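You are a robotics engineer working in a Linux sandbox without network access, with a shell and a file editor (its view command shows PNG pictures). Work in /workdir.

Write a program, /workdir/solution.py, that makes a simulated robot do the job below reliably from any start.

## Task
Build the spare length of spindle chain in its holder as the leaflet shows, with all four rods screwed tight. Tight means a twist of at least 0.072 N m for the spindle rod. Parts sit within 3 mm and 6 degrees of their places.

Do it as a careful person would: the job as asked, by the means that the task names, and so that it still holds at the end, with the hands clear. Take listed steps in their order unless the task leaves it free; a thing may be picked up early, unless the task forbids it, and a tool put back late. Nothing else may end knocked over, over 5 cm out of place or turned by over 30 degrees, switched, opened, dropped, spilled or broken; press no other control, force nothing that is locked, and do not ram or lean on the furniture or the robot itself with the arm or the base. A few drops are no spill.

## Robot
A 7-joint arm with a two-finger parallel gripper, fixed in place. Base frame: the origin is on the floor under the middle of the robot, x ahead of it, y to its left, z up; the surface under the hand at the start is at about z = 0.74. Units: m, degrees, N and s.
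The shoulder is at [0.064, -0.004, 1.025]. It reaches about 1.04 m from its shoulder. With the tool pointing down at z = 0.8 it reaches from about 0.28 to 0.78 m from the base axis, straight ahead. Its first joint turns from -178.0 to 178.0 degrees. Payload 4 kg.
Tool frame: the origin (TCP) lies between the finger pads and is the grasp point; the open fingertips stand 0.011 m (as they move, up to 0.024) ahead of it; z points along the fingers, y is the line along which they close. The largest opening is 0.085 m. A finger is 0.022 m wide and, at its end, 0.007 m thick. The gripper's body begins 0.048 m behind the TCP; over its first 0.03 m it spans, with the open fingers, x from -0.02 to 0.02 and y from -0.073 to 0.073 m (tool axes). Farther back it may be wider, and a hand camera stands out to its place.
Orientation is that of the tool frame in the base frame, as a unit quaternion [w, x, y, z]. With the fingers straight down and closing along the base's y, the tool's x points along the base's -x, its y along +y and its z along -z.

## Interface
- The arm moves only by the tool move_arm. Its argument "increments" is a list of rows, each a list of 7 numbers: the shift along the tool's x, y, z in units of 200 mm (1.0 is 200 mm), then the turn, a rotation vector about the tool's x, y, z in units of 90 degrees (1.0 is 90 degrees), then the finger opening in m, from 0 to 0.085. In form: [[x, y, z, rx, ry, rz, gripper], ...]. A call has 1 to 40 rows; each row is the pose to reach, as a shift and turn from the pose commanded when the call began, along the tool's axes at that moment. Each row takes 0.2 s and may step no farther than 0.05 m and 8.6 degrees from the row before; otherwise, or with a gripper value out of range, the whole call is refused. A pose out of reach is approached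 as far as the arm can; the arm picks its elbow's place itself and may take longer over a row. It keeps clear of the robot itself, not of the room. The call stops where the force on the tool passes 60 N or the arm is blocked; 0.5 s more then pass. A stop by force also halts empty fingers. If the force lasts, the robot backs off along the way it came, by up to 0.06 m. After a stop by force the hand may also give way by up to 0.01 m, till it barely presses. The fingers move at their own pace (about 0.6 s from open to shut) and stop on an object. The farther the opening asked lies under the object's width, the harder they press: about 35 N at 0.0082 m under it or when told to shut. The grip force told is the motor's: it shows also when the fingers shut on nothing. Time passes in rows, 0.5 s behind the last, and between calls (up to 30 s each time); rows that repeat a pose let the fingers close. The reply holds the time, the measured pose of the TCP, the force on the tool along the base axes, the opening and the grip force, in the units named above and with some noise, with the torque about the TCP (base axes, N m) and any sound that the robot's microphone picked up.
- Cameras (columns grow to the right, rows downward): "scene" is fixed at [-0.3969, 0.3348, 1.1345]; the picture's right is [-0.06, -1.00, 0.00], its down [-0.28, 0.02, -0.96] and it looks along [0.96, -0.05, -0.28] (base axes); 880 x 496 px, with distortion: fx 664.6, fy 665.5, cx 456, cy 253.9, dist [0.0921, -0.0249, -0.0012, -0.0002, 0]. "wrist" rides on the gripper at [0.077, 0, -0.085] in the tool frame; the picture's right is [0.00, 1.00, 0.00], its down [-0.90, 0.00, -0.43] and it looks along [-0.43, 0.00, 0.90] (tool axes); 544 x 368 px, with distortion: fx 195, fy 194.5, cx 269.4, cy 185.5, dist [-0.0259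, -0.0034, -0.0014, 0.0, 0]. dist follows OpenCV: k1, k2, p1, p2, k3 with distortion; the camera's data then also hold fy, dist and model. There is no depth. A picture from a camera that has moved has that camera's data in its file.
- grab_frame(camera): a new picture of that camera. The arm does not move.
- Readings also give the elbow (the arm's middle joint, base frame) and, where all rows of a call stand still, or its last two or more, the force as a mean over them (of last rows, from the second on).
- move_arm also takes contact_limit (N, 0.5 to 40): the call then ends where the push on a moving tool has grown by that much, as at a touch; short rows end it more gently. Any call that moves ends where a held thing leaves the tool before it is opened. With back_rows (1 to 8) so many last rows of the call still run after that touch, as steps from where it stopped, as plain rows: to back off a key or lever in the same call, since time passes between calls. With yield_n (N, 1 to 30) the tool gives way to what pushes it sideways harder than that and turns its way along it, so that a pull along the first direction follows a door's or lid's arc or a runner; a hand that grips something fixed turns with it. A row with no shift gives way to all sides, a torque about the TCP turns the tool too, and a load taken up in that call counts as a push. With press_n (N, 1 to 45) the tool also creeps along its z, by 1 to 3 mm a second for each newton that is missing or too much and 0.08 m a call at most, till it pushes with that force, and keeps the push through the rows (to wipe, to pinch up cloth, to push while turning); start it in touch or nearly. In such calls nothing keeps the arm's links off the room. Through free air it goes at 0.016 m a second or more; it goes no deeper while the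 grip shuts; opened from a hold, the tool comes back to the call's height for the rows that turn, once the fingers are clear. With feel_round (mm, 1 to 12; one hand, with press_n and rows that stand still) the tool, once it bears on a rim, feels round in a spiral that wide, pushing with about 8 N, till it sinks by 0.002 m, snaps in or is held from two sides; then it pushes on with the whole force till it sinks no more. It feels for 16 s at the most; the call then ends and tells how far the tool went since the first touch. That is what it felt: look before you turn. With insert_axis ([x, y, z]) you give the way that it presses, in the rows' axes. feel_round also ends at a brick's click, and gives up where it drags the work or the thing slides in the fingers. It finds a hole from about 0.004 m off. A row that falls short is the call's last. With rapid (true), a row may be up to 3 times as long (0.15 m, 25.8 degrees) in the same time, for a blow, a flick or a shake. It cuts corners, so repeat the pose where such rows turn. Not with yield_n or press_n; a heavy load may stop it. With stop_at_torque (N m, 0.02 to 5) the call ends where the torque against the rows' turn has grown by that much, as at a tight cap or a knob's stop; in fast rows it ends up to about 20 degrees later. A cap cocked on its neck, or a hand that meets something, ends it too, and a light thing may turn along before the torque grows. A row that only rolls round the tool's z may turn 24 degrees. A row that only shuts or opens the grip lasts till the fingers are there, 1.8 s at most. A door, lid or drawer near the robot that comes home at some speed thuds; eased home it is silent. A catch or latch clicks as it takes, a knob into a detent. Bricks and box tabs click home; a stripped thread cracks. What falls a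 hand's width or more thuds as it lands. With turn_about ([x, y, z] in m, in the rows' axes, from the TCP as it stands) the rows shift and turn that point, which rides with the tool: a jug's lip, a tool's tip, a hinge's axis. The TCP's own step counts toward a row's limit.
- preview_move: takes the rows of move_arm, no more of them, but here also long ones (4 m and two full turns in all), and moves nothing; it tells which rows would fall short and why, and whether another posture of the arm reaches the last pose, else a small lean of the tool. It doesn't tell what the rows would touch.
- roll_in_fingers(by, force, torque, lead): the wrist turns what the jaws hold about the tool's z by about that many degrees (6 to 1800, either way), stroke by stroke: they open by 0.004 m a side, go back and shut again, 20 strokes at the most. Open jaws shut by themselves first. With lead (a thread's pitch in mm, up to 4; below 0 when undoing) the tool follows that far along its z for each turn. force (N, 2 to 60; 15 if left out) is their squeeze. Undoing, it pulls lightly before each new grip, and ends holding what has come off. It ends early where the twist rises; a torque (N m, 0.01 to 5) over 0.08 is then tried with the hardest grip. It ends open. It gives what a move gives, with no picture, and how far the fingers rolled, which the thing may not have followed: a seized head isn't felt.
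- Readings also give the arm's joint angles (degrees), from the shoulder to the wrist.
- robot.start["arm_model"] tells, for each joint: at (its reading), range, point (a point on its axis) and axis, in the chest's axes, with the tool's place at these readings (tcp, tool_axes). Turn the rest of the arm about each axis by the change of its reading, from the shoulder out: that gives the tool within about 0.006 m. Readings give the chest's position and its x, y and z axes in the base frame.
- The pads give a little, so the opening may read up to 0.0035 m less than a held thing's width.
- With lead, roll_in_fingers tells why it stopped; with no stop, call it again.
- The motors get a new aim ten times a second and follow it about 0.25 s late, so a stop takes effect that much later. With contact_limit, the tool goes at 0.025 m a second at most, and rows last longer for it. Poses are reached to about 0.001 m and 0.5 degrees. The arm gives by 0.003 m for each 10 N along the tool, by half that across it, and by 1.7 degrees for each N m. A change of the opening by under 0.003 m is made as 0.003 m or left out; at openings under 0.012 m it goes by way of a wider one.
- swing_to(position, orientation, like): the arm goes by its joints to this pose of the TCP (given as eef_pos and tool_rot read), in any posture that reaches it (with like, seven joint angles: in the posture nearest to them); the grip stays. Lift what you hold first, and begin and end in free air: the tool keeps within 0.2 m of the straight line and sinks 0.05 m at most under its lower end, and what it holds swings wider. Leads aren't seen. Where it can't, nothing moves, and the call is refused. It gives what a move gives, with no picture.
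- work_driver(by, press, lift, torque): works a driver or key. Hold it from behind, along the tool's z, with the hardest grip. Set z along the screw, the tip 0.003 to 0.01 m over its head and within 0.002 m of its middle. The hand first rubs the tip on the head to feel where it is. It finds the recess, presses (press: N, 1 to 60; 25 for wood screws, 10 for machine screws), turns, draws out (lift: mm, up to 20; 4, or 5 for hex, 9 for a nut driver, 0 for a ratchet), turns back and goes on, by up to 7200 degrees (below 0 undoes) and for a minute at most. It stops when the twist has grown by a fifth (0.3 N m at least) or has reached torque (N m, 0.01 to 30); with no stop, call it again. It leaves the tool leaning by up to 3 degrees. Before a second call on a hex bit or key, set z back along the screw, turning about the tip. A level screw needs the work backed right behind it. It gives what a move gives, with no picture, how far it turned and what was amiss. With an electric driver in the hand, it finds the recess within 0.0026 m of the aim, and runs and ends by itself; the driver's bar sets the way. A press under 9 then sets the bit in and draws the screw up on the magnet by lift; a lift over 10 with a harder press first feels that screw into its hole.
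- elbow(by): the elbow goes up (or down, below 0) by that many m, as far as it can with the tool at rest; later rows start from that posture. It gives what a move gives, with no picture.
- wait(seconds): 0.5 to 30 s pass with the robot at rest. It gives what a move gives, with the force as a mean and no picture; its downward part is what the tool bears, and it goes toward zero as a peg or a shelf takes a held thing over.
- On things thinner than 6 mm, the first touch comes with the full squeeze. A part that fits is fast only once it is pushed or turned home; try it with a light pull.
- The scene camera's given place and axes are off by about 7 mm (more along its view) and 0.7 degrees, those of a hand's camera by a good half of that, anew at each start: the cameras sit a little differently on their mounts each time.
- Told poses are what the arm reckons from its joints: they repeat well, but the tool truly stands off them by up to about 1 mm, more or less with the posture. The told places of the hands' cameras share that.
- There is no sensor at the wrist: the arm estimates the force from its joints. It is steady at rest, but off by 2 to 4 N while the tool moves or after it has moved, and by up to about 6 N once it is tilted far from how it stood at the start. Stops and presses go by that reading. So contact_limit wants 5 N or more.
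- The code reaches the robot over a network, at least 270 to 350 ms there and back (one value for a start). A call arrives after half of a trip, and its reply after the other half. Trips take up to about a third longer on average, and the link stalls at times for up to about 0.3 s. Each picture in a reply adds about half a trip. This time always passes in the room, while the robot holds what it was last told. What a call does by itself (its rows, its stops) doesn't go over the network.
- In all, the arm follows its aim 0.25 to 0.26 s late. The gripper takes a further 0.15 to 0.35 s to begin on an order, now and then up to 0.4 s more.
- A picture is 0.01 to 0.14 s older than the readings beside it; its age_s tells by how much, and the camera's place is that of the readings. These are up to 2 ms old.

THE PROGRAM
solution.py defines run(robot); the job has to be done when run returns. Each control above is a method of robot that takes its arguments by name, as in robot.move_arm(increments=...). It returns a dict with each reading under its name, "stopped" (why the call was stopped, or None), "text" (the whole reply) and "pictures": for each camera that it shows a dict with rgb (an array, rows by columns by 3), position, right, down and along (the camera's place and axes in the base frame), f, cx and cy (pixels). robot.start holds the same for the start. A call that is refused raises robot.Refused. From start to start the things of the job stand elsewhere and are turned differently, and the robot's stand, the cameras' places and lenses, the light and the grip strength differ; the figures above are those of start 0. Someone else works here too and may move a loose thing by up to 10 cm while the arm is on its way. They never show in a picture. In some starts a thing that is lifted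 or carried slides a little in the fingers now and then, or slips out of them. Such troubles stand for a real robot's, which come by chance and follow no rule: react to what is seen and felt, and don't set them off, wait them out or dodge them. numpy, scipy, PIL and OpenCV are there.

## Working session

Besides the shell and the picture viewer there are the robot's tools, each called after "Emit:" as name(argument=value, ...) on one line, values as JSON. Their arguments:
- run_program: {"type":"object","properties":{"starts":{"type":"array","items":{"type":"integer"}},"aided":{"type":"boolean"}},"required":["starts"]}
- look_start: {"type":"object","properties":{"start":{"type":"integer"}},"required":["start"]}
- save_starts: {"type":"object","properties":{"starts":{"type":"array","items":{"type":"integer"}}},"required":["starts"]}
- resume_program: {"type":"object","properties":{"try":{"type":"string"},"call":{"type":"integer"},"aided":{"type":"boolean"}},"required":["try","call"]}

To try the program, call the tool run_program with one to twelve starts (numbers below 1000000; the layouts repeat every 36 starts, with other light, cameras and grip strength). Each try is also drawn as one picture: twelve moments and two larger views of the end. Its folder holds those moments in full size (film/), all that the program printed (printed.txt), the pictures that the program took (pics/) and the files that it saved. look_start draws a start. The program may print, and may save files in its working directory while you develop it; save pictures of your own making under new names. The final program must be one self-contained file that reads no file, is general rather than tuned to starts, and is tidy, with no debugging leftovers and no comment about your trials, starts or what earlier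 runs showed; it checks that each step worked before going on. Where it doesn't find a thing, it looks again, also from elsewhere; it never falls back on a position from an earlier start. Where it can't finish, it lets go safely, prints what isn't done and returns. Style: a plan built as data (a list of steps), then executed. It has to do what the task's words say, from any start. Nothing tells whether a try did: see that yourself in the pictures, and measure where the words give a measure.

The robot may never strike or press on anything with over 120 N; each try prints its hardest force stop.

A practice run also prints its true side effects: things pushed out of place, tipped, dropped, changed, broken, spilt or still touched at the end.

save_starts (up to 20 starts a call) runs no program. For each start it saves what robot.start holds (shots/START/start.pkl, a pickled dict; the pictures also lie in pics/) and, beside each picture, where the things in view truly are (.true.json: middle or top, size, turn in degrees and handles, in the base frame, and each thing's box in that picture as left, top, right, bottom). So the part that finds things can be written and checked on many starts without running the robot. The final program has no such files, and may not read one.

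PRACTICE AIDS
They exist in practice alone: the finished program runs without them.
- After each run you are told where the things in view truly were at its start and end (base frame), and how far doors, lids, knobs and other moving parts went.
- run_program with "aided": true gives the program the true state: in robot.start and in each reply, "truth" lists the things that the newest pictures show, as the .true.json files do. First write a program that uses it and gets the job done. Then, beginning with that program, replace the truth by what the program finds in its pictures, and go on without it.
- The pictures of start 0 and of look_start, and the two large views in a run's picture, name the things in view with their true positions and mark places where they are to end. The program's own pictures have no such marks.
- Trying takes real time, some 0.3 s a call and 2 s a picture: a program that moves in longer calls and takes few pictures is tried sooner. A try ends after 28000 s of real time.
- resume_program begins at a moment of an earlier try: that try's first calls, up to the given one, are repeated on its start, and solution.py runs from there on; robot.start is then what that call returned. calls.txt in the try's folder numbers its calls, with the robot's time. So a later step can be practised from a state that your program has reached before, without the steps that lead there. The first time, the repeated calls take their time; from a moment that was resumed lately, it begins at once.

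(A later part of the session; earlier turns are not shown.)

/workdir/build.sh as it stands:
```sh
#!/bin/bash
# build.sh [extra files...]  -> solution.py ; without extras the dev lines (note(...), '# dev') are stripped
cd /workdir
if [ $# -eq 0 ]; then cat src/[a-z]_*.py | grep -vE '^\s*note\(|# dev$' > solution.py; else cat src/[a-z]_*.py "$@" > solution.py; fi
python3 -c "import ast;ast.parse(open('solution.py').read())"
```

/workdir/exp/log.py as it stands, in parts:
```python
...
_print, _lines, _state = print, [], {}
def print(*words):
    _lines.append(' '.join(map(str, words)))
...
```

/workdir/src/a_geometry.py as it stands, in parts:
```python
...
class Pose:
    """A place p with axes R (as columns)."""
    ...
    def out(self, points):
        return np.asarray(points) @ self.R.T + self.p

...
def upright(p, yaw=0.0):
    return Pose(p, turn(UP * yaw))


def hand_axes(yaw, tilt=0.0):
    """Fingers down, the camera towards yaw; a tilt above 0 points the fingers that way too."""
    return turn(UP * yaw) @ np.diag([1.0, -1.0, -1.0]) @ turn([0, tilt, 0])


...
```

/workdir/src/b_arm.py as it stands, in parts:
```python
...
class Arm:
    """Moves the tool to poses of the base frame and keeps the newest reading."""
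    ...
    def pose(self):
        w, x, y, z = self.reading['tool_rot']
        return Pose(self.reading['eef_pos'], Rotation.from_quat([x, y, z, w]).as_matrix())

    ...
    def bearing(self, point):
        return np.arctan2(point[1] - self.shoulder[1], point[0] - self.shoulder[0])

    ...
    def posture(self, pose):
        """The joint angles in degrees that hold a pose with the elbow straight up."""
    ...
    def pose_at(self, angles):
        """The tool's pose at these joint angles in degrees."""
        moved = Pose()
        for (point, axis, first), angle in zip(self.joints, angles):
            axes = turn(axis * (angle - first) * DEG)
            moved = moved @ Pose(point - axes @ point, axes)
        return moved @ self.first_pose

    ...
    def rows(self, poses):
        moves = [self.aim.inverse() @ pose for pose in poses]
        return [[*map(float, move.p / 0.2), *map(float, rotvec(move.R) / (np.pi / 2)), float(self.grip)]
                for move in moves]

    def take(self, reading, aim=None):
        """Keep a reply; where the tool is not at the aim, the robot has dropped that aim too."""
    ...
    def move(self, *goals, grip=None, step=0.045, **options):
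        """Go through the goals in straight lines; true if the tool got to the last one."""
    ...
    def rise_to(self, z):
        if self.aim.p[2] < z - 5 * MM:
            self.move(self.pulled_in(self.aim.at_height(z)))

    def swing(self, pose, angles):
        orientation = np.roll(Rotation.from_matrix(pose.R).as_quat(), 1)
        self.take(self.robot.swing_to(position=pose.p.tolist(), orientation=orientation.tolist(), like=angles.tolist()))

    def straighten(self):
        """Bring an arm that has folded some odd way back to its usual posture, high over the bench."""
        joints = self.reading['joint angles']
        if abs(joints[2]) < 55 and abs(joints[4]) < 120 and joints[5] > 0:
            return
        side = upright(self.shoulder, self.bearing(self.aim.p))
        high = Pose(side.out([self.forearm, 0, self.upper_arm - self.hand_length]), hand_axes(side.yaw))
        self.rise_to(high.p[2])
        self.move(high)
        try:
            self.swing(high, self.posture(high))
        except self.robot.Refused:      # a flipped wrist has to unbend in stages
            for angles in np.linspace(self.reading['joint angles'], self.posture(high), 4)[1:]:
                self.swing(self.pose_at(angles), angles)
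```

```bash
cd /workdir; tail -1 runs/040_start14/log.txt; cat > exp/unfold.py <<'E'

def unfold_main(robot):
    arm = Arm(robot)
    class J: bench = None; hands = None
    robot.job = J
    arm.grip = 0.0
    side = upright(arm.shoulder, arm.bearing(arm.aim.p))
    high = Pose(side.out([arm.forearm, 0, arm.upper_arm - arm.hand_length]), hand_axes(side.yaw))
    arm.rise_to(high.p[2]); arm.move(high)
    goal = arm.posture(high)
    for angles in np.linspace(arm.reading['joint angles'], goal, 9)[1:]:
        try:
            arm.swing(arm.pose_at(angles), angles)
            print('ok', np.round(angles), arm.reading['joint angles'], np.round(arm.pose.p, 2))
        except robot.Refused as e:
            print('refused', np.round(angles), e)
            poses = [arm.pose_at(a) for a in np.linspace(arm.reading['joint angles'], angles, 13)[1:]]
            arm.take(robot.move_arm(increments=arm.rows(poses)), poses[-1])
            print(' rows', arm.reading['joint angles']); print('rows', arm.reading['joint angles'], np.round(arm.pose.p, 2))
_state['main'] = unfold_main
E
./build.sh exp/log.py exp/unfold.py
```

```text
(no output)
```

Emit:
resume_program(try="037_start14", call=441)

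```text
start 14: the program ran to its end; ended at 972 s after 10 calls; force stops 0; side effects: ch rod is still touched; picture: runs/041_start14/film.png
truly, at the start (base frame, m): inner link middle [0.466, 0.612, 0.748], turned 39.0 degrees; pin link middle [0.278, 0.747, 0.755], turned 170.0 degrees; steel bush middle [0.107, 0.549, 0.748], turned -116.0 degrees; outer plate middle [0.347, 0.607, 0.754], turned -44.0 degrees; pin link middle [0.246, 0.374, 0.755], turned -81.0 degrees; steel bush middle [0.342, 0.492, 0.748], turned -156.0 degrees; outer plate middle [0.38, 0.635, 0.754], turned -45.0 degrees; spindle collar middle [0.618, 0.25, 0.751], turned -121.0 degrees; spindle collar middle [0.546, 0.246, 0.751], turned 25.0 degrees; spindle collar middle [0.351, 0.37, 0.751], turned 50.0 degrees; spindle collar middle [0.386, 0.436, 0.751], turned 67.0 degrees; spindle rod middle [0.585, 0.412, 0.811], turned 135.0 degrees; spindle rod middle [0.619, 0.378, 0.811], turned 135.0 degrees; spindle rod middle [0.653, 0.344, 0.811], turned 135.0 degrees; spindle rod middle [0.687, 0.31, 0.811], turned 135.0 degrees
truly, at the end (base frame, m): inner link middle [0.466, 0.612, 0.748], turned 39.0 degrees; pin link middle [0.278, 0.747, 0.755], turned 170.0 degrees; steel bush middle [0.107, 0.549, 0.748], turned -116.0 degrees; outer plate middle [0.347, 0.607, 0.754], turned -44.0 degrees; pin link middle [0.246, 0.374, 0.755], turned -81.0 degrees; steel bush middle [0.342, 0.492, 0.748], turned -156.0 degrees; outer plate middle [0.38, 0.635, 0.754], turned -45.0 degrees; spindle collar middle [0.618, 0.25, 0.751], turned -121.0 degrees; spindle collar middle [0.546, 0.246, 0.751], turned 25.0 degrees; spindle collar middle [0.351, 0.37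, 0.751], turned 50.0 degrees; spindle collar middle [0.386, 0.436, 0.751], turned 67.0 degrees; spindle rod middle [0.518, 0.535, 0.806], turned 171.0 degrees; spindle rod middle [0.428, 0.331, 0.806], turned 94.0 degrees; spindle rod middle [0.339, 0.156, 1.1], turned 55.0 degrees; spindle rod middle [0.687, 0.31, 0.811], turned 135.0 degrees
ok [  98.   19.   96.   91.  140.  -73. -132.] [97.5, 19.7, 97.0, 91.2, 138.6, -73.3, -130.7] [0.46 0.27 1.15]
ok [  88.   16.   82.   91.  120.  -49. -113.] [88.2, 16.0, 82.7, 91.3, 119.5, -49.3, -112.7] [0.56 0.33 1.23]
ok [ 78.  13.  68.  91. 100. -26. -94.] [76.5, 12.8, 66.3, 90.5, 101.5, -25.6, -95.3] [0.65 0.32 1.32]
ok [ 68.  11.  55.  91.  80.  -3. -75.] [70.4, 11.1, 58.1, 90.8, 79.6, -4.1, -75.5] [0.7  0.23 1.36]
ok [ 58.   8.  41.  90.  60.  20. -57.] [59.1, 7.9, 42.1, 90.4, 58.8, 20.1, -55.4] [0.69 0.14 1.33]
ok [ 49.   5.  27.  90.  40.  44. -38.] [46.5, 5.1, 25.1, 90.7, 40.8, 43.2, -38.2] [0.63 0.09 1.24]
ok [ 39.   3.  14.  90.  20.  67. -19.] [45.4, 2.5, 20.6, 90.3, 19.7, 66.8, -18.6] [0.5  0.1  1.16]
ok [29.  0.  0. 90. -0. 90.  0.] [45.5, -0.7, 16.4, 90.7, 0.1, 89.8, -0.2] [0.33 0.15 1.14]
```

```bash
cd /workdir; sed -i "s/self.posture(high), 4)\[1:\]/self.posture(high), 9)[1:]/" src/b_arm.py; grep -n "linspace" src/b_arm.py; for r in runs/037_*; do echo $r $(grep -E "^(RECOVERED|LOST|set-up)" $r/log.txt | tr '\n' ' '); done; ./build.sh exp/log.py exp/rod_drops.py
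```

```text
163:            for angles in np.linspace(self.reading['joint angles'], self.posture(high), 9)[1:]:
runs/037_start1 RECOVERED RECOVERED set-up failed the part slipped out of the fingers
runs/037_start14 RECOVERED RECOVERED LOST
runs/037_start4 RECOVERED set-up failed the part slipped out of the fingers
runs/037_start9 RECOVERED LOST LOST
```

Emit:
run_program(starts=[9,14], aided=true)

```text
start 9: the program ran to its end; ended at 674 s after 307 calls; force stops 0; side effects: none; picture: runs/042_start9/film.png
truly, at the start (base frame, m): inner link middle [0.265, 0.386, 0.748], turned -2.0 degrees; pin link middle [0.216, 0.455, 0.755], turned -96.0 degrees; steel bush middle [0.408, 0.3, 0.748], turned 10.0 degrees; outer plate middle [0.351, 0.531, 0.754], turned -50.0 degrees; pin link middle [0.381, 0.728, 0.755], turned -25.0 degrees; steel bush middle [0.298, 0.444, 0.748], turned -68.0 degrees; outer plate middle [0.381, 0.562, 0.754], turned -48.0 degrees; spindle collar middle [0.703, 0.19, 0.751], turned -162.0 degrees; spindle collar middle [0.345, 0.423, 0.751], turned -147.0 degrees; spindle collar middle [0.455, 0.288, 0.751], turned 73.0 degrees; spindle collar middle [0.374, 0.27, 0.751], turned 67.0 degrees; spindle rod middle [0.585, 0.341, 0.811], turned 135.0 degrees; spindle rod middle [0.619, 0.307, 0.811], turned 135.0 degrees; spindle rod middle [0.653, 0.273, 0.811], turned 135.0 degrees; spindle rod middle [0.687, 0.239, 0.811], turned 135.0 degrees; sample cover middle [0.767, 0.131, 0.755], turned 45.0 degrees
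truly, at the end (base frame, m): inner link middle [0.265, 0.386, 0.748], turned -2.0 degrees; pin link middle [0.216, 0.455, 0.755], turned -96.0 degrees; steel bush middle [0.408, 0.3, 0.748], turned 10.0 degrees; outer plate middle [0.351, 0.531, 0.754], turned -50.0 degrees; pin link middle [0.381, 0.728, 0.755], turned -25.0 degrees; steel bush middle [0.298, 0.444, 0.748], turned -68.0 degrees; outer plate middle [0.381, 0.562, 0.754], turned -48.0 degrees; spindle collar middle [0.703, 0.19, 0.751], turned -162.0 degrees; spindle collar middle [0.345, 0.423, 0.751], turned -147.0 degrees; spindle collar middle [0.455, 0.288, 0.751], turned 73.0 degrees; spindle collar middle [0.374, 0.27, 0.751], turned 67.0 degrees; spindle rod middle [0.517, 0.465, 0.806], turned -30.0 degrees; spindle rod middle [0.291, 0.305, 0.806], turned -103.0 degrees; spindle rod middle [0.541, 0.263, 0.807], turned 5.0 degrees; spindle rod middle [0.687, 0.239, 0.811], turned 135.0 degrees; sample cover middle [0.767, 0.131, 0.755], turned 45.0 degrees
truly, parts that move: brown mailer left inner wall turns from 90 (shut) to 0 (open) degrees: 0 at the start, 0 to 0 on the way, 0 at the end
true [((0.523, 0.345, 0.746), 91)]
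found 4 [([0.524, 0.346, 0.746], 92, False)]
RECOVERED
true [((0.425, 0.374, 0.766), 90)]
found 4 [([0.424, 0.374, 0.766], 90, True)]
spindle rod: the spindle rod has been moved to open mat and has to be found again
true [((0.336, 0.344, 0.746), 91)]
found 4 [([0.337, 0.344, 0.746], 92, False)]
RECOVERED
true [((0.618, 0.181, 0.746), 91)]
found 4 [([0.618, 0.182, 0.746], 92, False)]
RECOVERED

start 14: the program ran to its end; ended at 343 s after 166 calls; force stops 0; side effects: none; picture: runs/042_start14/film.png
truly, at the start (base frame, m): inner link middle [0.466, 0.612, 0.748], turned 39.0 degrees; pin link middle [0.278, 0.747, 0.755], turned 170.0 degrees; steel bush middle [0.107, 0.549, 0.748], turned -116.0 degrees; outer plate middle [0.347, 0.607, 0.754], turned -44.0 degrees; pin link middle [0.246, 0.374, 0.755], turned -81.0 degrees; steel bush middle [0.342, 0.492, 0.748], turned -156.0 degrees; outer plate middle [0.38, 0.635, 0.754], turned -45.0 degrees; spindle collar middle [0.618, 0.25, 0.751], turned -121.0 degrees; spindle collar middle [0.546, 0.246, 0.751], turned 25.0 degrees; spindle collar middle [0.351, 0.37, 0.751], turned 50.0 degrees; spindle collar middle [0.386, 0.436, 0.751], turned 67.0 degrees; spindle rod middle [0.585, 0.412, 0.811], turned 135.0 degrees; spindle rod middle [0.619, 0.378, 0.811], turned 135.0 degrees; spindle rod middle [0.653, 0.344, 0.811], turned 135.0 degrees; spindle rod middle [0.687, 0.31, 0.811], turned 135.0 degrees
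truly, at the end (base frame, m): inner link middle [0.466, 0.612, 0.748], turned 39.0 degrees; pin link middle [0.278, 0.747, 0.755], turned 170.0 degrees; steel bush middle [0.107, 0.549, 0.748], turned -116.0 degrees; outer plate middle [0.347, 0.607, 0.754], turned -44.0 degrees; pin link middle [0.246, 0.374, 0.755], turned -81.0 degrees; steel bush middle [0.342, 0.492, 0.748], turned -156.0 degrees; outer plate middle [0.38, 0.635, 0.754], turned -45.0 degrees; spindle collar middle [0.618, 0.25, 0.751], turned -121.0 degrees; spindle collar middle [0.546, 0.246, 0.751], turned 25.0 degrees; spindle collar middle [0.351, 0.37, 0.751], turned 50.0 degrees; spindle collar middle [0.386, 0.436, 0.751], turned 67.0 degrees; spindle rod middle [0.518, 0.535, 0.806], turned -101.0 degrees; spindle rod middle [0.62, 0.378, 0.811], turned 135.0 degrees; spindle rod middle [0.653, 0.344, 0.811], turned 135.0 degrees; spindle rod middle [0.687, 0.31, 0.811], turned 135.0 degrees; leaflet middle [0.661, 0.676, 0.873], turned -38.0 degrees
truly, parts that move: brown mailer left inner wall turns from 90 (shut) to 0 (open) degrees: 0 at the start, 0 to 0 on the way, 0 at the end
true [((0.639, 0.424, 0.769), 70)]
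found 4 [([0.638, 0.423, 0.77], 70, True)]
spindle rod: the spindle rod has been moved to open mat and has to be found again
true [((0.524, 0.539, 0.746), 91)]
found 4 [([0.523, 0.539, 0.746], 92, False)]
RECOVERED
set-up failed the arm did not get where it was sent
```

```bash
cd /workdir; tail -22 runs/042_start14/log.txt | cut -c1-300
```

```text
spindle rod: the spindle rod has been moved to open mat and has to be found again
   124 stray [0.5233 0.539  0.746 ] [-0.87 -0.5  -0.02] 0.8545
   124 stray [0.5233 0.539  0.746 ] [-0.87 -0.5  -0.02] 0.8556
   124 stock True [([0.687, 0.31, 0.745], 0.95, 0, 0), ([0.619, 0.378, 0.745], 0.95, 0, 0), ([0.653, 0.344, 0.745], 0.9, 0, 0), ([0.513, 0.533, 0.74], 0.84, 1, 0)]
   131 touch False [0.1 0.5 7.7|0.0 0.0 -0.0]
   131 press -6.978 0
   139 located [0.523 0.539 0.746] [0.523 0.539 0.746] 0.6812 88 False
   139 stock [([0.687, 0.31, 0.745], 0.95, 0, 0), ([0.619, 0.378, 0.745], 0.95, 0, 0), ([0.653, 0.344, 0.745], 0.9, 0, 0), ([0.513, 0.533, 0.74], 0.68, 1, 0)]
true [((0.524, 0.539, 0.746), 91)]
found 4 [([0.523, 0.539, 0.746], 92, False)]
   141 look [0.2 -0.0 -0.1|-0.0 -0.1 0.0] 0.7973 9.808 0 10 -19
   146 reach False [0.0 -0.5 -0.1|-0.1 0.2 -0.2] 0.1658
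   147 grip 0.0112 43.9
   150 put [0.51774815 0.54480895 0.76663999] [-0.3 0.1 -0.1|0.2 -0.1 0.1] 0 40
   155 look [-0.4 0.0 0.6|0.0 -0.5 0.0] 0.7729 10 55 11 41
   157 reach True [-0.7 0.5 0.8|-0.0 0.0 0.0] 0.09991
   159 grip 0.0112 43.3
   162 put [0.50235386 0.54434315 0.83727146] [-0.6 -0.3 -0.1|-0.1 -0.1 -0.0] 37 99
RECOVERED
 165 STEP [0, 0]
  ! 166 move_arm None ['out of reach, approached as far as the arm can: row 6 (row 6: joint 4 at its end (1 is at the shoulder); short by 0.012 m and 8.0 degrees)'] [56.8, 76.0, -49.2, 6.3, 74.9, 111.9, 67.7]
set-up failed the arm did not get where it was sent
```

```bash
cd /workdir; rm -rf backup/src_v10; cp -r src backup/src_v10; ./build.sh; cp solution.py backup/solution_v10_final.py; python3 dev/lint.py; awk 'length>120' solution.py; grep -nE "note\(|# dev|truth|pickle|open\(" solution.py; wc -l solution.py; md5sum solution.py; grep -n "#" solution.py | grep -v "# ---" | cut -c1-150; free -m
```

```text
unused def __matmul__
unused def __str__
unused in get_clear {'_attempt'}
undefined set()
1864 solution.py
f64f354ee89d73292a3d1fe9c5040486  solution.py
472:        except self.robot.Refused:      # a flipped wrist has to unbend in stages
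1030:SURE = 0.4      # the score from which a find counts as certain
1219:    aside: float = 0.0          # along the pads
1220:    across: float = 0.0         # along the line in which they close
1221:    lowest: float = 1.5         # for the low corner of a leaning fingertip
1222:    highest: float = np.inf     # for the middle of a fingertip
1223:    rough: bool = False         # good only for moving the part to a better place
1263:    slack: float    # how far short of its depth it still holds
1423:        self.rest, self.makeshift = Pose(), False   # how the load is put down; whether that is all its grasp is for
1569:    level: float    # where the part's underside ends
1570:    entry: float    # the top of the rails, pins or rod that it has to find
1571:    rings: tuple    # the radii round its seat at which it is tried if it does not go in at once
1602:SNUG_TWIST, TIGHT_TWIST = 0.06, 0.12    # N m; the leaflet's tight is 0.072
1779:        arm.set_grip(arm.grip + 12 * MM)    # pressed fingers may close round a pin and would lift it
               total        used        free      shared  buff/cache   available
Mem:            3984         325        3690          13         185        3659
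Swap:              0           0           0
```

Emit:
run_program(starts=[335601,407930,930135,306930,641035,376976,71079,118852,700333,939929])

```text
start 335601: the program ran to its end; ended at 1679 s after 579 calls; force stops 0; side effects: none; picture: runs/043_start335601/film.png
truly, at the start (base frame, m): inner link middle [0.265, 0.386, 0.748], turned -2.0 degrees; pin link middle [0.216, 0.455, 0.755], turned -96.0 degrees; steel bush middle [0.408, 0.3, 0.748], turned 10.0 degrees; outer plate middle [0.351, 0.531, 0.754], turned -50.0 degrees; pin link middle [0.381, 0.728, 0.755], turned -25.0 degrees; steel bush middle [0.298, 0.444, 0.748], turned -68.0 degrees; outer plate middle [0.381, 0.562, 0.754], turned -48.0 degrees; spindle collar middle [0.703, 0.19, 0.751], turned -162.0 degrees; spindle collar middle [0.345, 0.423, 0.751], turned -147.0 degrees; spindle collar middle [0.455, 0.288, 0.751], turned 73.0 degrees; spindle collar middle [0.374, 0.27, 0.751], turned 67.0 degrees; spindle rod middle [0.585, 0.341, 0.811], turned 135.0 degrees; spindle rod middle [0.619, 0.307, 0.811], turned 135.0 degrees; spindle rod middle [0.653, 0.273, 0.811], turned 135.0 degrees; spindle rod middle [0.687, 0.239, 0.811], turned 135.0 degrees; brown mailer left inner wall middle [0.741, -0.013, 0.741], turned to 0.0 degrees (shut 90.0, open 0.0)
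truly, at the end (base frame, m): inner link middle [0.435, 0.392, 0.763], turned 136.0 degrees; pin link middle [0.41, 0.417, 0.767], turned -45.0 degrees; steel bush middle [0.398, 0.429, 0.763], turned 112.0 degrees; outer plate middle [0.41, 0.417, 0.773], turned -46.0 degrees; pin link middle [0.46, 0.368, 0.767], turned -46.0 degrees; steel bush middle [0.472, 0.355, 0.763], turned -171.0 degrees; outer plate middle [0.46, 0.368, 0.773], turned -46.0 degrees; spindle collar middle [0.448, 0.38, 0.886], turned 69.0 degrees; spindle collar middle [0.472, 0.355, 0.886], turned -42.0 degrees; spindle collar middle [0.423, 0.404, 0.886], turned 159.0 degrees; spindle collar middle [0.398, 0.429, 0.886], turned 158.0 degrees; spindle rod middle [0.398, 0.429, 0.841], turned 145.0 degrees; spindle rod middle [0.423, 0.404, 0.841], turned 146.0 degrees; spindle rod middle [0.448, 0.38, 0.841], turned 143.0 degrees; spindle rod middle [0.472, 0.355, 0.841], turned 159.0 degrees; leaflet middle [0.71, 0.531, 0.873], turned -34.0 degrees
truly, parts that move: brown mailer left inner wall turns from 90 (shut) to 0 (open) degrees: 0 at the start, 0 to 0 on the way, 0 at the end
pin link at +35 mm: the arm did not reach the seat with that grasp
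outer plate at +35 mm: the outer plate had slid in the fingers
spindle collar at +17.5 mm: the part slipped out of the fingers
The chain is built and its rods are tight.

start 407930: the program ran to its end; ended at 1526 s after 463 calls; force stops 0; side effects: none; picture: runs/043_start407930/film.png
truly, at the start (base frame, m): inner link middle [0.466, 0.612, 0.748], turned 39.0 degrees; pin link middle [0.278, 0.747, 0.755], turned 170.0 degrees; steel bush middle [0.107, 0.549, 0.748], turned -116.0 degrees; outer plate middle [0.347, 0.607, 0.754], turned -44.0 degrees; pin link middle [0.246, 0.374, 0.755], turned -81.0 degrees; steel bush middle [0.342, 0.492, 0.748], turned -156.0 degrees; outer plate middle [0.38, 0.635, 0.754], turned -45.0 degrees; spindle collar middle [0.618, 0.25, 0.751], turned -121.0 degrees; spindle collar middle [0.546, 0.246, 0.751], turned 25.0 degrees; spindle collar middle [0.351, 0.37, 0.751], turned 50.0 degrees; spindle collar middle [0.386, 0.436, 0.751], turned 67.0 degrees; spindle rod middle [0.585, 0.412, 0.811], turned 135.0 degrees; spindle rod middle [0.619, 0.378, 0.811], turned 135.0 degrees; spindle rod middle [0.653, 0.344, 0.811], turned 135.0 degrees; spindle rod middle [0.687, 0.31, 0.811], turned 135.0 degrees
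truly, at the end (base frame, m): inner link middle [0.435, 0.463, 0.763], turned 136.0 degrees; pin link middle [0.46, 0.438, 0.767], turned 134.0 degrees; steel bush middle [0.472, 0.425, 0.763], turned -106.0 degrees; outer plate middle [0.41, 0.487, 0.773], turned -45.0 degrees; pin link middle [0.41, 0.488, 0.767], turned -45.0 degrees; steel bush middle [0.397, 0.5, 0.763], turned -55.0 degrees; outer plate middle [0.46, 0.438, 0.773], turned -46.0 degrees; spindle collar middle [0.447, 0.451, 0.886], turned -16.0 degrees; spindle collar middle [0.422, 0.475, 0.886], turned 130.0 degrees; spindle collar middle [0.397, 0.5, 0.886], turned 140.0 degrees; spindle collar middle [0.472, 0.426, 0.886], turned 8.0 degrees; spindle rod middle [0.397, 0.5, 0.841], turned 131.0 degrees; spindle rod middle [0.422, 0.475, 0.841], turned 147.0 degrees; spindle rod middle [0.448, 0.451, 0.841], turned 144.0 degrees; spindle rod middle [0.472, 0.426, 0.841], turned 147.0 degrees; leaflet middle [0.661, 0.676, 0.873], turned -38.0 degrees
The chain is built and its rods are tight.

start 930135: the program ran to its end; ended at 1646 s after 549 calls; force stops 0; side effects: none; picture: runs/043_start930135/film.png
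truly, at the start (base frame, m): inner link middle [0.367, 0.327, 0.748], turned 166.0 degrees; pin link middle [0.281, 0.441, 0.755], turned -171.0 degrees; steel bush middle [0.434, 0.567, 0.748], turned 122.0 degrees; outer plate middle [0.419, 0.461, 0.754], turned -45.0 degrees; pin link middle [0.345, 0.517, 0.755], turned -127.0 degrees; steel bush middle [0.434, 0.4, 0.748], turned 147.0 degrees; outer plate middle [0.447, 0.493, 0.754], turned -44.0 degrees; spindle collar middle [0.614, 0.369, 0.751], turned 109.0 degrees; spindle collar middle [0.554, 0.175, 0.751], turned 39.0 degrees; spindle collar middle [0.698, 0.112, 0.751], turned 12.0 degrees; spindle collar middle [0.559, 0.35, 0.751], turned -107.0 degrees; spindle rod middle [0.656, 0.27, 0.811], turned 135.0 degrees; spindle rod middle [0.69, 0.236, 0.811], turned 135.0 degrees; spindle rod middle [0.724, 0.202, 0.811], turned 135.0 degrees; spindle rod middle [0.758, 0.168, 0.811], turned 135.0 degrees; leaflet middle [0.733, 0.457, 0.873], turned -45.0 degrees
truly, at the end (base frame, m): inner link middle [0.506, 0.321, 0.763], turned 136.0 degrees; pin link middle [0.481, 0.346, 0.767], turned 135.0 degrees; steel bush middle [0.469, 0.359, 0.763], turned 24.0 degrees; outer plate middle [0.481, 0.346, 0.773], turned -45.0 degrees; steel bush middle [0.543, 0.284, 0.763], turned -22.0 degrees; outer plate middle [0.53, 0.297, 0.773], turned -46.0 degrees; spindle collar middle [0.469, 0.358, 0.886], turned 66.0 degrees; spindle collar middle [0.519, 0.309, 0.886], turned -22.0 degrees; spindle collar middle [0.543, 0.283, 0.886], turned -50.0 degrees; spindle collar middle [0.493, 0.334, 0.886], turned 157.0 degrees; spindle rod middle [0.468, 0.358, 0.841], turned 142.0 degrees; spindle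 rod middle [0.493, 0.333, 0.841], turned 146.0 degrees; spindle rod middle [0.518, 0.309, 0.841], turned 141.0 degrees; spindle rod middle [0.543, 0.284, 0.841], turned 151.0 degrees; leaflet middle [0.733, 0.457, 0.873], turned -45.0 degrees; sample cover middle [0.838, 0.06, 0.755], turned 45.0 degrees
truly, parts that move: brown mailer left inner wall turns from 90 (shut) to 0 (open) degrees: 0 at the start, 0 to 0 on the way, 0 at the end
spindle rod at +17.5 mm: the part slipped out of the fingers
spindle rod at +17.5 mm: the part slipped out of the fingers
The chain is built and its rods are tight.

start 306930: the program ran to its end; ended at 1599 s after 555 calls; force stops 0; side effects: none; picture: runs/043_start306930/film.png
truly, at the start (base frame, m): inner link middle [0.252, 0.394, 0.748], turned 103.0 degrees; pin link middle [0.371, 0.471, 0.755], turned 65.0 degrees; steel bush middle [0.446, 0.378, 0.748], turned 123.0 degrees; outer plate middle [0.454, 0.496, 0.754], turned -45.0 degrees; pin link middle [0.416, 0.587, 0.755], turned -146.0 degrees; steel bush middle [0.455, 0.32, 0.748], turned 154.0 degrees; outer plate middle [0.478, 0.519, 0.754], turned -45.0 degrees; spindle collar middle [0.694, 0.215, 0.751], turned -3.0 degrees; spindle collar middle [0.619, 0.253, 0.751], turned 157.0 degrees; spindle collar middle [0.409, 0.285, 0.751], turned -51.0 degrees; spindle collar middle [0.591, 0.42, 0.751], turned -19.0 degrees; spindle rod middle [0.692, 0.305, 0.811], turned 135.0 degrees; spindle rod middle [0.725, 0.272, 0.811], turned 135.0 degrees; spindle rod middle [0.759, 0.238, 0.811], turned 135.0 degrees; spindle rod middle [0.793, 0.204, 0.811], turned 135.0 degrees
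truly, at the end (base frame, m): inner link middle [0.541, 0.357, 0.763], turned -43.0 degrees; outer plate middle [0.516, 0.381, 0.773], turned -44.0 degrees; steel bush middle [0.504, 0.393, 0.763], turned 66.0 degrees; outer plate middle [0.566, 0.332, 0.773], turned -45.0 degrees; spindle collar middle [0.578, 0.32, 0.886], turned -65.0 degrees; spindle collar middle [0.529, 0.369, 0.886], turned 112.0 degrees; spindle collar middle [0.554, 0.345, 0.886], turned -143.0 degrees; spindle collar middle [0.503, 0.393, 0.886], turned -112.0 degrees; spindle rod middle [0.503, 0.394, 0.841], turned 144.0 degrees; spindle rod middle [0.528, 0.369, 0.841], turned 164.0 degrees; spindle rod middle [0.554, 0.345, 0.841], turned 165.0 degrees; spindle rod middle [0.578, 0.32, 0.841], turned 153.0 degrees; leaflet middle [0.674, 0.634, 0.873], turned -51.0 degrees; sample cover middle [0.873, 0.095, 0.755], turned 45.0 degrees
The chain is built and its rods are tight.

start 641035: the program ran to its end; ended at 1599 s after 525 calls; force stops 0; side effects: none; picture: runs/043_start641035/film.png
truly, at the start (base frame, m): inner link middle [0.322, 0.402, 0.748], turned -31.0 degrees; pin link middle [0.337, 0.504, 0.755], turned -151.0 degrees; steel bush middle [0.268, 0.393, 0.748], turned -110.0 degrees; outer plate middle [0.454, 0.496, 0.754], turned -45.0 degrees; pin link middle [0.202, 0.414, 0.755], turned -81.0 degrees; steel bush middle [0.348, 0.562, 0.748], turned -137.0 degrees; outer plate middle [0.486, 0.529, 0.754], turned -45.0 degrees; spindle collar middle [0.688, 0.086, 0.751], turned -2.0 degrees; spindle collar middle [0.772, 0.364, 0.751], turned 165.0 degrees; spindle collar middle [0.598, 0.404, 0.751], turned -44.0 degrees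; spindle collar middle [0.59, 0.244, 0.751], turned 104.0 degrees; spindle rod middle [0.692, 0.305, 0.811], turned 135.0 degrees; spindle rod middle [0.725, 0.272, 0.811], turned 135.0 degrees; spindle rod middle [0.759, 0.238, 0.811], turned 135.0 degrees; spindle rod middle [0.793, 0.204, 0.811], turned 135.0 degrees
truly, at the end (base frame, m): inner link middle [0.541, 0.357, 0.763], turned -44.0 degrees; pin link middle [0.516, 0.381, 0.767], turned 134.0 degrees; steel bush middle [0.504, 0.394, 0.763], turned 158.0 degrees; outer plate middle [0.516, 0.381, 0.773], turned -45.0 degrees; pin link middle [0.566, 0.332, 0.767], turned 135.0 degrees; steel bush middle [0.579, 0.319, 0.763], turned 112.0 degrees; outer plate middle [0.566, 0.332, 0.773], turned -46.0 degrees; spindle collar middle [0.579, 0.319, 0.886], turned -45.0 degrees; spindle collar middle [0.554, 0.344, 0.886], turned 90.0 degrees; spindle collar middle [0.504, 0.393, 0.886], turned -107.0 degrees; spindle collar middle [0.529, 0.369, 0.886], turned 114.0 degrees; spindle rod middle [0.504, 0.394, 0.841], turned 143.0 degrees; spindle rod middle [0.528, 0.369, 0.841], turned 165.0 degrees; spindle rod middle [0.554, 0.345, 0.841], turned 164.0 degrees; spindle rod middle [0.578, 0.32, 0.841], turned 160.0 degrees; leaflet middle [0.758, 0.583, 0.873], turned -44.0 degrees
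truly, parts that move: brown mailer left inner wall turns from 90 (shut) to 0 (open) degrees: 0 at the start, 0 to 0 on the way, 0 at the end
pin link at +35 mm: the arm did not reach the seat with that grasp
spindle collar at +17.5 mm: the spindle collar is no longer where it was
The chain is built and its rods are tight.

start 376976: the program ran to its end; ended at 1507 s after 463 calls; force stops 0; side effects: none; picture: runs/043_start376976/film.png
truly, at the start (base frame, m): inner link middle [0.233, 0.326, 0.748], turned 165.0 degrees; pin link middle [0.132, 0.419, 0.755], turned 82.0 degrees; steel bush middle [0.293, 0.355, 0.748], turned -167.0 degrees; outer plate middle [0.289, 0.541, 0.754], turned -39.0 degrees; pin link middle [0.393, 0.563, 0.755], turned 141.0 degrees; steel bush middle [0.183, 0.49, 0.748], turned -2.0 degrees; outer plate middle [0.31, 0.564, 0.754], turned -45.0 degrees; spindle collar middle [0.52, 0.442, 0.751], turned 94.0 degrees; spindle collar middle [0.444, 0.066, 0.751], turned -20.0 degrees; spindle collar middle [0.241, 0.445, 0.751], turned -7.0 degrees; spindle collar middle [0.314, 0.314, 0.751], turned -86.0 degrees; spindle rod middle [0.515, 0.341, 0.811], turned 135.0 degrees; spindle rod middle [0.549, 0.307, 0.811], turned 135.0 degrees; spindle rod middle [0.583, 0.273, 0.811], turned 135.0 degrees; spindle rod middle [0.617, 0.239, 0.811], turned 135.0 degrees
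truly, at the end (base frame, m): inner link middle [0.364, 0.392, 0.763], turned -44.0 degrees; steel bush middle [0.328, 0.429, 0.763], turned -86.0 degrees; outer plate middle [0.34, 0.416, 0.773], turned -46.0 degrees; steel bush middle [0.401, 0.355, 0.763], turned 56.0 degrees; outer plate middle [0.389, 0.367, 0.773], turned -46.0 degrees; spindle collar middle [0.377, 0.38, 0.886], turned -131.0 degrees; spindle collar middle [0.401, 0.355, 0.886], turned 102.0 degrees; spindle collar middle [0.352, 0.404, 0.886], turned 82.0 degrees; spindle collar middle [0.327, 0.43, 0.886], turned 67.0 degrees; spindle rod middle [0.327, 0.429, 0.841], turned 143.0 degrees; spindle rod middle [0.352, 0.404, 0.841], turned 145.0 degrees; spindle rod middle [0.377, 0.38, 0.841], turned 142.0 degrees; spindle rod middle [0.401, 0.355, 0.841], turned 145.0 degrees; leaflet middle [0.649, 0.525, 0.873], turned -43.0 degrees; sample cover middle [0.697, 0.131, 0.755], turned 45.0 degrees
truly, parts that move: brown mailer left inner wall turns from 90 (shut) to 0 (open) degrees: 0 at the start, 0 to 0 on the way, 0 at the end
The chain is built and its rods are tight.

start 71079: the program ran to its end; ended at 1537 s after 488 calls; force stops 0; side effects: none; picture: runs/043_start71079/film.png
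truly, at the start (base frame, m): inner link middle [0.297, 0.367, 0.748], turned 57.0 degrees; pin link middle [0.214, 0.384, 0.755], turned -133.0 degrees; steel bush middle [0.406, 0.279, 0.748], turned -47.0 degrees; outer plate middle [0.321, 0.501, 0.754], turned -48.0 degrees; pin link middle [0.388, 0.228, 0.755], turned 33.0 degrees; steel bush middle [0.234, 0.484, 0.748], turned -54.0 degrees; outer plate middle [0.345, 0.529, 0.754], turned -45.0 degrees; spindle collar middle [0.488, 0.29, 0.751], turned -84.0 degrees; spindle collar middle [0.463, 0.441, 0.751], turned 156.0 degrees; spindle collar middle [0.443, 0.159, 0.751], turned -15.0 degrees; spindle collar middle [0.543, 0.378, 0.751], turned 13.0 degrees; spindle rod middle [0.55, 0.305, 0.811], turned 135.0 degrees; spindle rod middle [0.584, 0.272, 0.811], turned 135.0 degrees; spindle rod middle [0.618, 0.238, 0.811], turned 135.0 degrees; spindle rod middle [0.652, 0.204, 0.811], turned 135.0 degrees; brown mailer left inner wall middle [0.706, -0.048, 0.741], turned to 0.0 degrees (shut 90.0, open 0.0)
truly, at the end (base frame, m): inner link middle [0.4, 0.357, 0.763], turned 136.0 degrees; pin link middle [0.425, 0.332, 0.767], turned 134.0 degrees; steel bush middle [0.362, 0.394, 0.763], turned 43.0 degrees; outer plate middle [0.375, 0.381, 0.773], turned -45.0 degrees; pin link middle [0.375, 0.381, 0.767], turned -45.0 degrees; steel bush middle [0.437, 0.32, 0.763], turned -173.0 degrees; outer plate middle [0.424, 0.333, 0.773], turned -46.0 degrees; spindle collar middle [0.387, 0.368, 0.886], turned 126.0 degrees; spindle collar middle [0.362, 0.393, 0.886], turned -112.0 degrees; spindle collar middle [0.437, 0.32, 0.886], turned -62.0 degrees; spindle collar middle [0.412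, 0.345, 0.886], turned -71.0 degrees; spindle rod middle [0.362, 0.394, 0.841], turned 142.0 degrees; spindle rod middle [0.387, 0.369, 0.841], turned 145.0 degrees; spindle rod middle [0.412, 0.345, 0.841], turned 142.0 degrees; spindle rod middle [0.437, 0.32, 0.841], turned 165.0 degrees; leaflet middle [0.641, 0.518, 0.873], turned -42.0 degrees
truly, parts that move: brown mailer left inner wall turns from 90 (shut) to 0 (open) degrees: 0 at the start, 0 to 0 on the way, 0 at the end
The chain is built and its rods are tight.

start 118852: the program ran to its end; ended at 1498 s after 470 calls; force stops 0; side effects: none; picture: runs/043_start118852/film.png
truly, at the start (base frame, m): inner link middle [0.497, 0.308, 0.748], turned 158.0 degrees; pin link middle [0.426, 0.59, 0.755], turned 118.0 degrees; steel bush middle [0.541, 0.222, 0.748], turned 117.0 degrees; outer plate middle [0.463, 0.505, 0.754], turned -43.0 degrees; pin link middle [0.387, 0.323, 0.755], turned -63.0 degrees; steel bush middle [0.499, 0.237, 0.748], turned -32.0 degrees; outer plate middle [0.486, 0.529, 0.754], turned -45.0 degrees; spindle collar middle [0.863, 0.211, 0.751], turned -123.0 degrees; spindle collar middle [0.47, 0.371, 0.751], turned 83.0 degrees; spindle collar middle [0.574, 0.261, 0.751], turned 39.0 degrees; spindle collar middle [0.571, 0.406, 0.751], turned -176.0 degrees; spindle rod middle [0.692, 0.305, 0.811], turned 135.0 degrees; spindle rod middle [0.725, 0.272, 0.811], turned 135.0 degrees; spindle rod middle [0.759, 0.238, 0.811], turned 135.0 degrees; spindle rod middle [0.793, 0.204, 0.811], turned 135.0 degrees
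truly, at the end (base frame, m): inner link middle [0.541, 0.357, 0.763], turned 136.0 degrees; pin link middle [0.566, 0.333, 0.767], turned 135.0 degrees; steel bush middle [0.578, 0.32, 0.763], turned 42.0 degrees; outer plate middle [0.516, 0.382, 0.773], turned -46.0 degrees; steel bush middle [0.503, 0.395, 0.763], turned -113.0 degrees; outer plate middle [0.565, 0.333, 0.773], turned -46.0 degrees; spindle collar middle [0.578, 0.32, 0.886], turned 177.0 degrees; spindle collar middle [0.503, 0.395, 0.886], turned 8.0 degrees; spindle collar middle [0.553, 0.345, 0.886], turned 100.0 degrees; spindle collar middle [0.528, 0.369, 0.886], turned 95.0 degrees; spindle rod middle [0.504, 0.395, 0.841], turned 141.0 degrees; spindle rod middle [0.528, 0.369, 0.841], turned 161.0 degrees; spindle rod middle [0.553, 0.345, 0.841], turned 165.0 degrees; spindle rod middle [0.578, 0.32, 0.841], turned 166.0 degrees; leaflet middle [0.687, 0.592, 0.873], turned -42.0 degrees
The chain is built and its rods are tight.

start 700333: the program ran to its end; ended at 1840 s after 637 calls; force stops 0; side effects: none; picture: runs/043_start700333/film.png
truly, at the start (base frame, m): inner link middle [0.372, 0.378, 0.748], turned -169.0 degrees; pin link middle [0.496, 0.292, 0.755], turned 84.0 degrees; steel bush middle [0.356, 0.199, 0.748], turned -160.0 degrees; outer plate middle [0.348, 0.532, 0.754], turned -45.0 degrees; pin link middle [0.424, 0.313, 0.755], turned 27.0 degrees; steel bush middle [0.241, 0.479, 0.748], turned -102.0 degrees; outer plate middle [0.378, 0.564, 0.754], turned -47.0 degrees; spindle collar middle [0.263, 0.295, 0.751], turned -103.0 degrees; spindle collar middle [0.524, 0.364, 0.751], turned 126.0 degrees; spindle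 collar middle [0.617, 0.203, 0.751], turned -120.0 degrees; spindle collar middle [0.51, 0.207, 0.751], turned -67.0 degrees; spindle rod middle [0.585, 0.341, 0.811], turned 135.0 degrees; spindle rod middle [0.619, 0.307, 0.811], turned 135.0 degrees; spindle rod middle [0.653, 0.273, 0.811], turned 135.0 degrees; spindle rod middle [0.687, 0.239, 0.811], turned 135.0 degrees; leaflet middle [0.555, 0.598, 0.873], turned -50.0 degrees
truly, at the end (base frame, m): inner link middle [0.435, 0.392, 0.763], turned -44.0 degrees; pin link middle [0.46, 0.367, 0.767], turned 134.0 degrees; steel bush middle [0.472, 0.355, 0.763], turned 123.0 degrees; outer plate middle [0.41, 0.416, 0.773], turned -45.0 degrees; pin link middle [0.41, 0.417, 0.767], turned -45.0 degrees; steel bush middle [0.398, 0.429, 0.763], turned -42.0 degrees; outer plate middle [0.46, 0.368, 0.773], turned -46.0 degrees; spindle collar middle [0.422, 0.404, 0.886], turned -26.0 degrees; spindle collar middle [0.398, 0.429, 0.886], turned -99.0 degrees; spindle collar middle [0.448, 0.38, 0.886], turned 157.0 degrees; spindle collar middle [0.472, 0.355, 0.886], turned -113.0 degrees; spindle rod middle [0.398, 0.429, 0.841], turned 142.0 degrees; spindle rod middle [0.422, 0.404, 0.841], turned 146.0 degrees; spindle rod middle [0.448, 0.38, 0.841], turned 142.0 degrees; spindle rod middle [0.472, 0.355, 0.841], turned 146.0 degrees; leaflet middle [0.555, 0.598, 0.873], turned -50.0 degrees
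truly, parts that move: brown mailer left inner wall turns from 90 (shut) to 0 (open) degrees: 0 at the start, 0 to 0 on the way, 0 at the end
steel bush at -52.5 mm: the steel bush is no longer where it was
spindle collar at +17.5 mm: the part slipped out of the fingers
spindle collar at +17.5 mm: the part slipped out of the fingers
The chain is built and its rods are tight.

start 939929: the program ran to its end; ended at 1527 s after 461 calls; force stops 0; side effects: none; picture: runs/043_start939929/film.png
truly, at the start (base frame, m): inner link middle [0.191, 0.343, 0.748], turned 167.0 degrees; pin link middle [0.242, 0.535, 0.755], turned -48.0 degrees; steel bush middle [0.455, 0.407, 0.748], turned 76.0 degrees; outer plate middle [0.319, 0.501, 0.754], turned -47.0 degrees; pin link middle [0.303, 0.324, 0.755], turned -79.0 degrees; steel bush middle [0.088, 0.477, 0.748], turned -32.0 degrees; outer plate middle [0.345, 0.529, 0.754], turned -45.0 degrees; spindle collar middle [0.382, 0.296, 0.751], turned 16.0 degrees; spindle collar middle [0.397, 0.172, 0.751], turned 14.0 degrees; spindle collar middle [0.556, 0.146, 0.751], turned 167.0 degrees; spindle collar middle [0.48, 0.115, 0.751], turned -80.0 degrees; spindle rod middle [0.55, 0.305, 0.811], turned 135.0 degrees; spindle rod middle [0.584, 0.272, 0.811], turned 135.0 degrees; spindle rod middle [0.618, 0.238, 0.811], turned 135.0 degrees; spindle rod middle [0.652, 0.204, 0.811], turned 135.0 degrees; trial jig middle [0.035, 0.856, 0.826], turned -72.0 degrees
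truly, at the end (base frame, m): inner link middle [0.4, 0.357, 0.763], turned -43.0 degrees; steel bush middle [0.362, 0.394, 0.763], turned 158.0 degrees; outer plate middle [0.375, 0.381, 0.773], turned -46.0 degrees; steel bush middle [0.437, 0.32, 0.763], turned 157.0 degrees; outer plate middle [0.424, 0.332, 0.773], turned -46.0 degrees; spindle collar middle [0.437, 0.32, 0.886], turned 137.0 degrees; spindle collar middle [0.363, 0.394, 0.886], turned 116.0 degrees; spindle collar middle [0.413, 0.345, 0.886], turned 112.0 degrees; spindle collar middle [0.387, 0.369, 0.886], turned 39.0 degrees; spindle rod middle [0.362, 0.394, 0.841], turned 143.0 degrees; spindle rod middle [0.387, 0.369, 0.841], turned 147.0 degrees; spindle rod middle [0.413, 0.345, 0.841], turned 147.0 degrees; spindle rod middle [0.437, 0.32, 0.841], turned 161.0 degrees; leaflet middle [0.541, 0.59, 0.873], turned -56.0 degrees
The chain is built and its rods are tight.
```

View /workdir/runs/043_start306930/film.png

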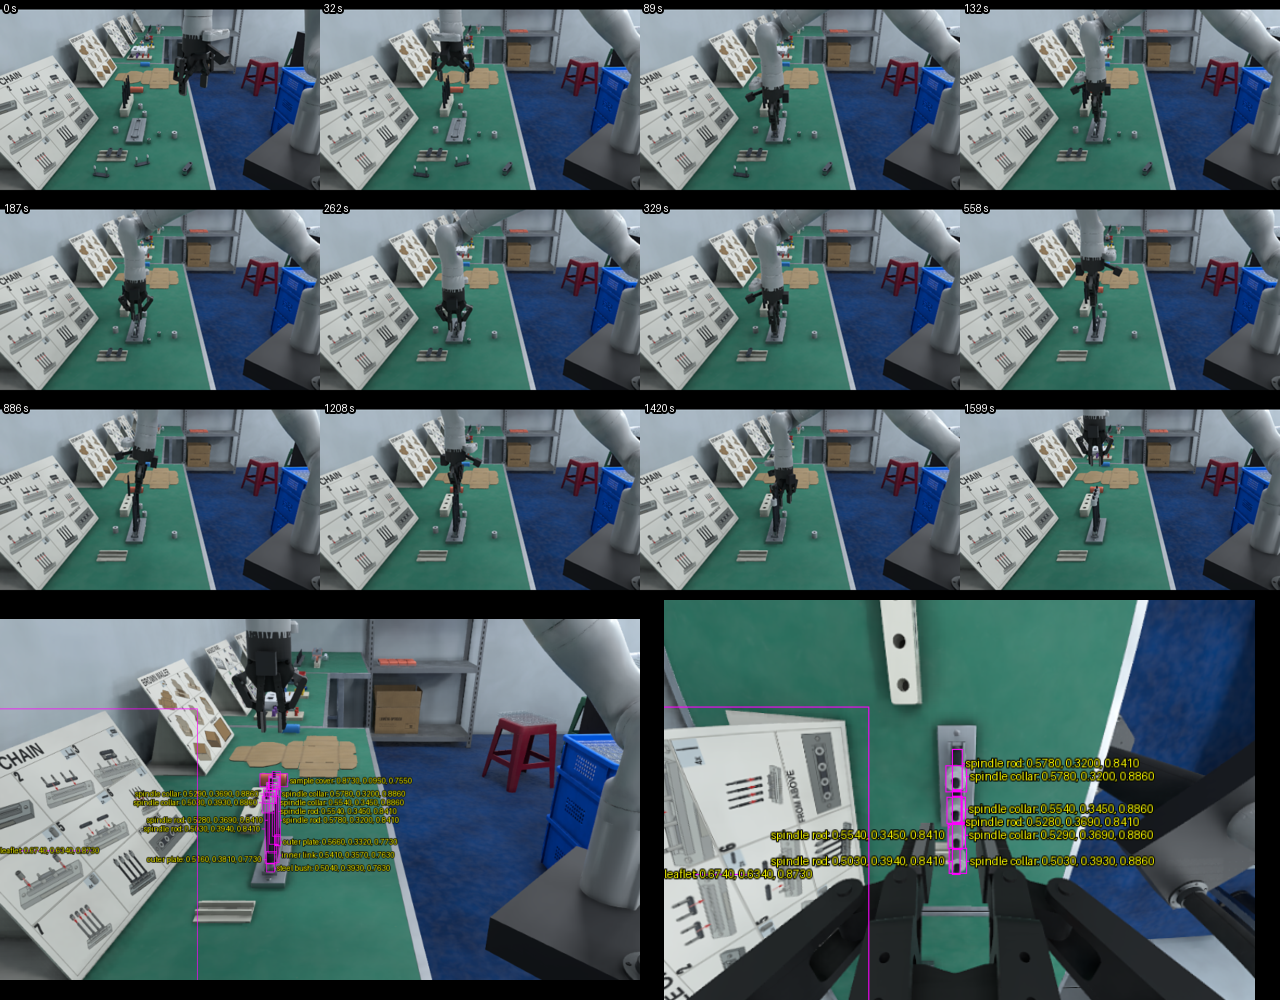

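```bash
cd /workdir; md5sum solution.py; ls runs/043_start306930 runs/043_start306930/film; ls runs/043_start306930/pics/*.png | tail -22; for r in runs/043_*; do echo $r $(grep -c roll_in $r/calls.txt) $(grep -c swing_to $r/calls.txt); done
```

```text
f64f354ee89d73292a3d1fe9c5040486  solution.py
runs/043_start306930:
calls.txt
film
film.png
pics
printed.txt
solution.py

runs/043_start306930/film:
00_0s.png
01_32s.png
02_89s.png
03_132s.png
04_187s.png
05_262s.png
06_329s.png
07_558s.png
08_886s.png
09_1208s.png
10_1420s.png
11_1599s.png
runs/043_start306930/pics/279_wrist.png
runs/043_start306930/pics/313_wrist.png
runs/043_start306930/pics/322_wrist.png
runs/043_start306930/pics/326_wrist.png
runs/043_start306930/pics/358_wrist.png
runs/043_start306930/pics/365_wrist.png
runs/043_start306930/pics/370_wrist.png
runs/043_start306930/pics/400_wrist.png
runs/043_start306930/pics/409_wrist.png
runs/043_start306930/pics/415_wrist.png
runs/043_start306930/pics/449_wrist.png
runs/043_start306930/pics/453_wrist.png
runs/043_start306930/pics/456_wrist.png
runs/043_start306930/pics/493_wrist.png
runs/043_start306930/pics/499_wrist.png
runs/043_start306930/pics/502_wrist.png
runs/043_start306930/pics/529_wrist.png
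runs/043_start306930/pics/536_wrist.png
runs/043_start306930/pics/539_wrist.png
runs/043_start306930/pics/570_wrist.png
runs/043_start306930/pics/577_wrist.png
runs/043_start306930/pics/580_wrist.png
runs/043_start118852 16 1
runs/043_start306930 16 0
runs/043_start335601 16 1
runs/043_start376976 16 0
runs/043_start407930 16 0
runs/043_start641035 16 0
runs/043_start700333 16 0
runs/043_start71079 16 1
runs/043_start930135 16 0
runs/043_start939929 16 0
```

```bash
cd /workdir; ls runs/043_start306930/pics/*wrist.png | xargs -n1 basename | tr '\n' ' '; python3 - <<'E'
import cv2, numpy as np, glob
fs=sorted(glob.glob('runs/043_start306930/pics/*wrist.png'))
sel=[f for f in fs if 150<int(f.split('/')[-1][:3])<330][-12:]
ims=[]
for f in sel:
    im=cv2.imread(f)[60:300,130:410]; im=cv2.resize(im,None,fx=1.4,fy=1.4,interpolation=cv2.INTER_CUBIC); cv2.putText(im,f.split('/')[-1][:3],(5,18),0,.6,(0,255,255),2); ims.append(im)
while len(ims)%4: ims.append(ims[0]*0)
cv2.imwrite('dev/pics/a.png',np.vstack([np.hstack(ims[i:i+4]) for i in range(0,len(ims),4)]))
E
```

```text
000_wrist.png 003_wrist.png 007_wrist.png 009_wrist.png 011_wrist.png 014_wrist.png 017_wrist.png 019_wrist.png 022_wrist.png 024_wrist.png 028_wrist.png 030_wrist.png 033_wrist.png 035_wrist.png 038_wrist.png 041_wrist.png 049_wrist.png 053_wrist.png 072_wrist.png 081_wrist.png 084_wrist.png 106_wrist.png 110_wrist.png 114_wrist.png 155_wrist.png 163_wrist.png 166_wrist.png 182_wrist.png 190_wrist.png 193_wrist.png 212_wrist.png 219_wrist.png 222_wrist.png 238_wrist.png 244_wrist.png 247_wrist.png 263_wrist.png 272_wrist.png 279_wrist.png 313_wrist.png 322_wrist.png 326_wrist.png 358_wrist.png 365_wrist.png 370_wrist.png 400_wrist.png 409_wrist.png 415_wrist.png 449_wrist.png 453_wrist.png 456_wrist.png 493_wrist.png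 499_wrist.png 502_wrist.png 529_wrist.png 536_wrist.png 539_wrist.png 570_wrist.png 577_wrist.png 580_wrist.png 
```

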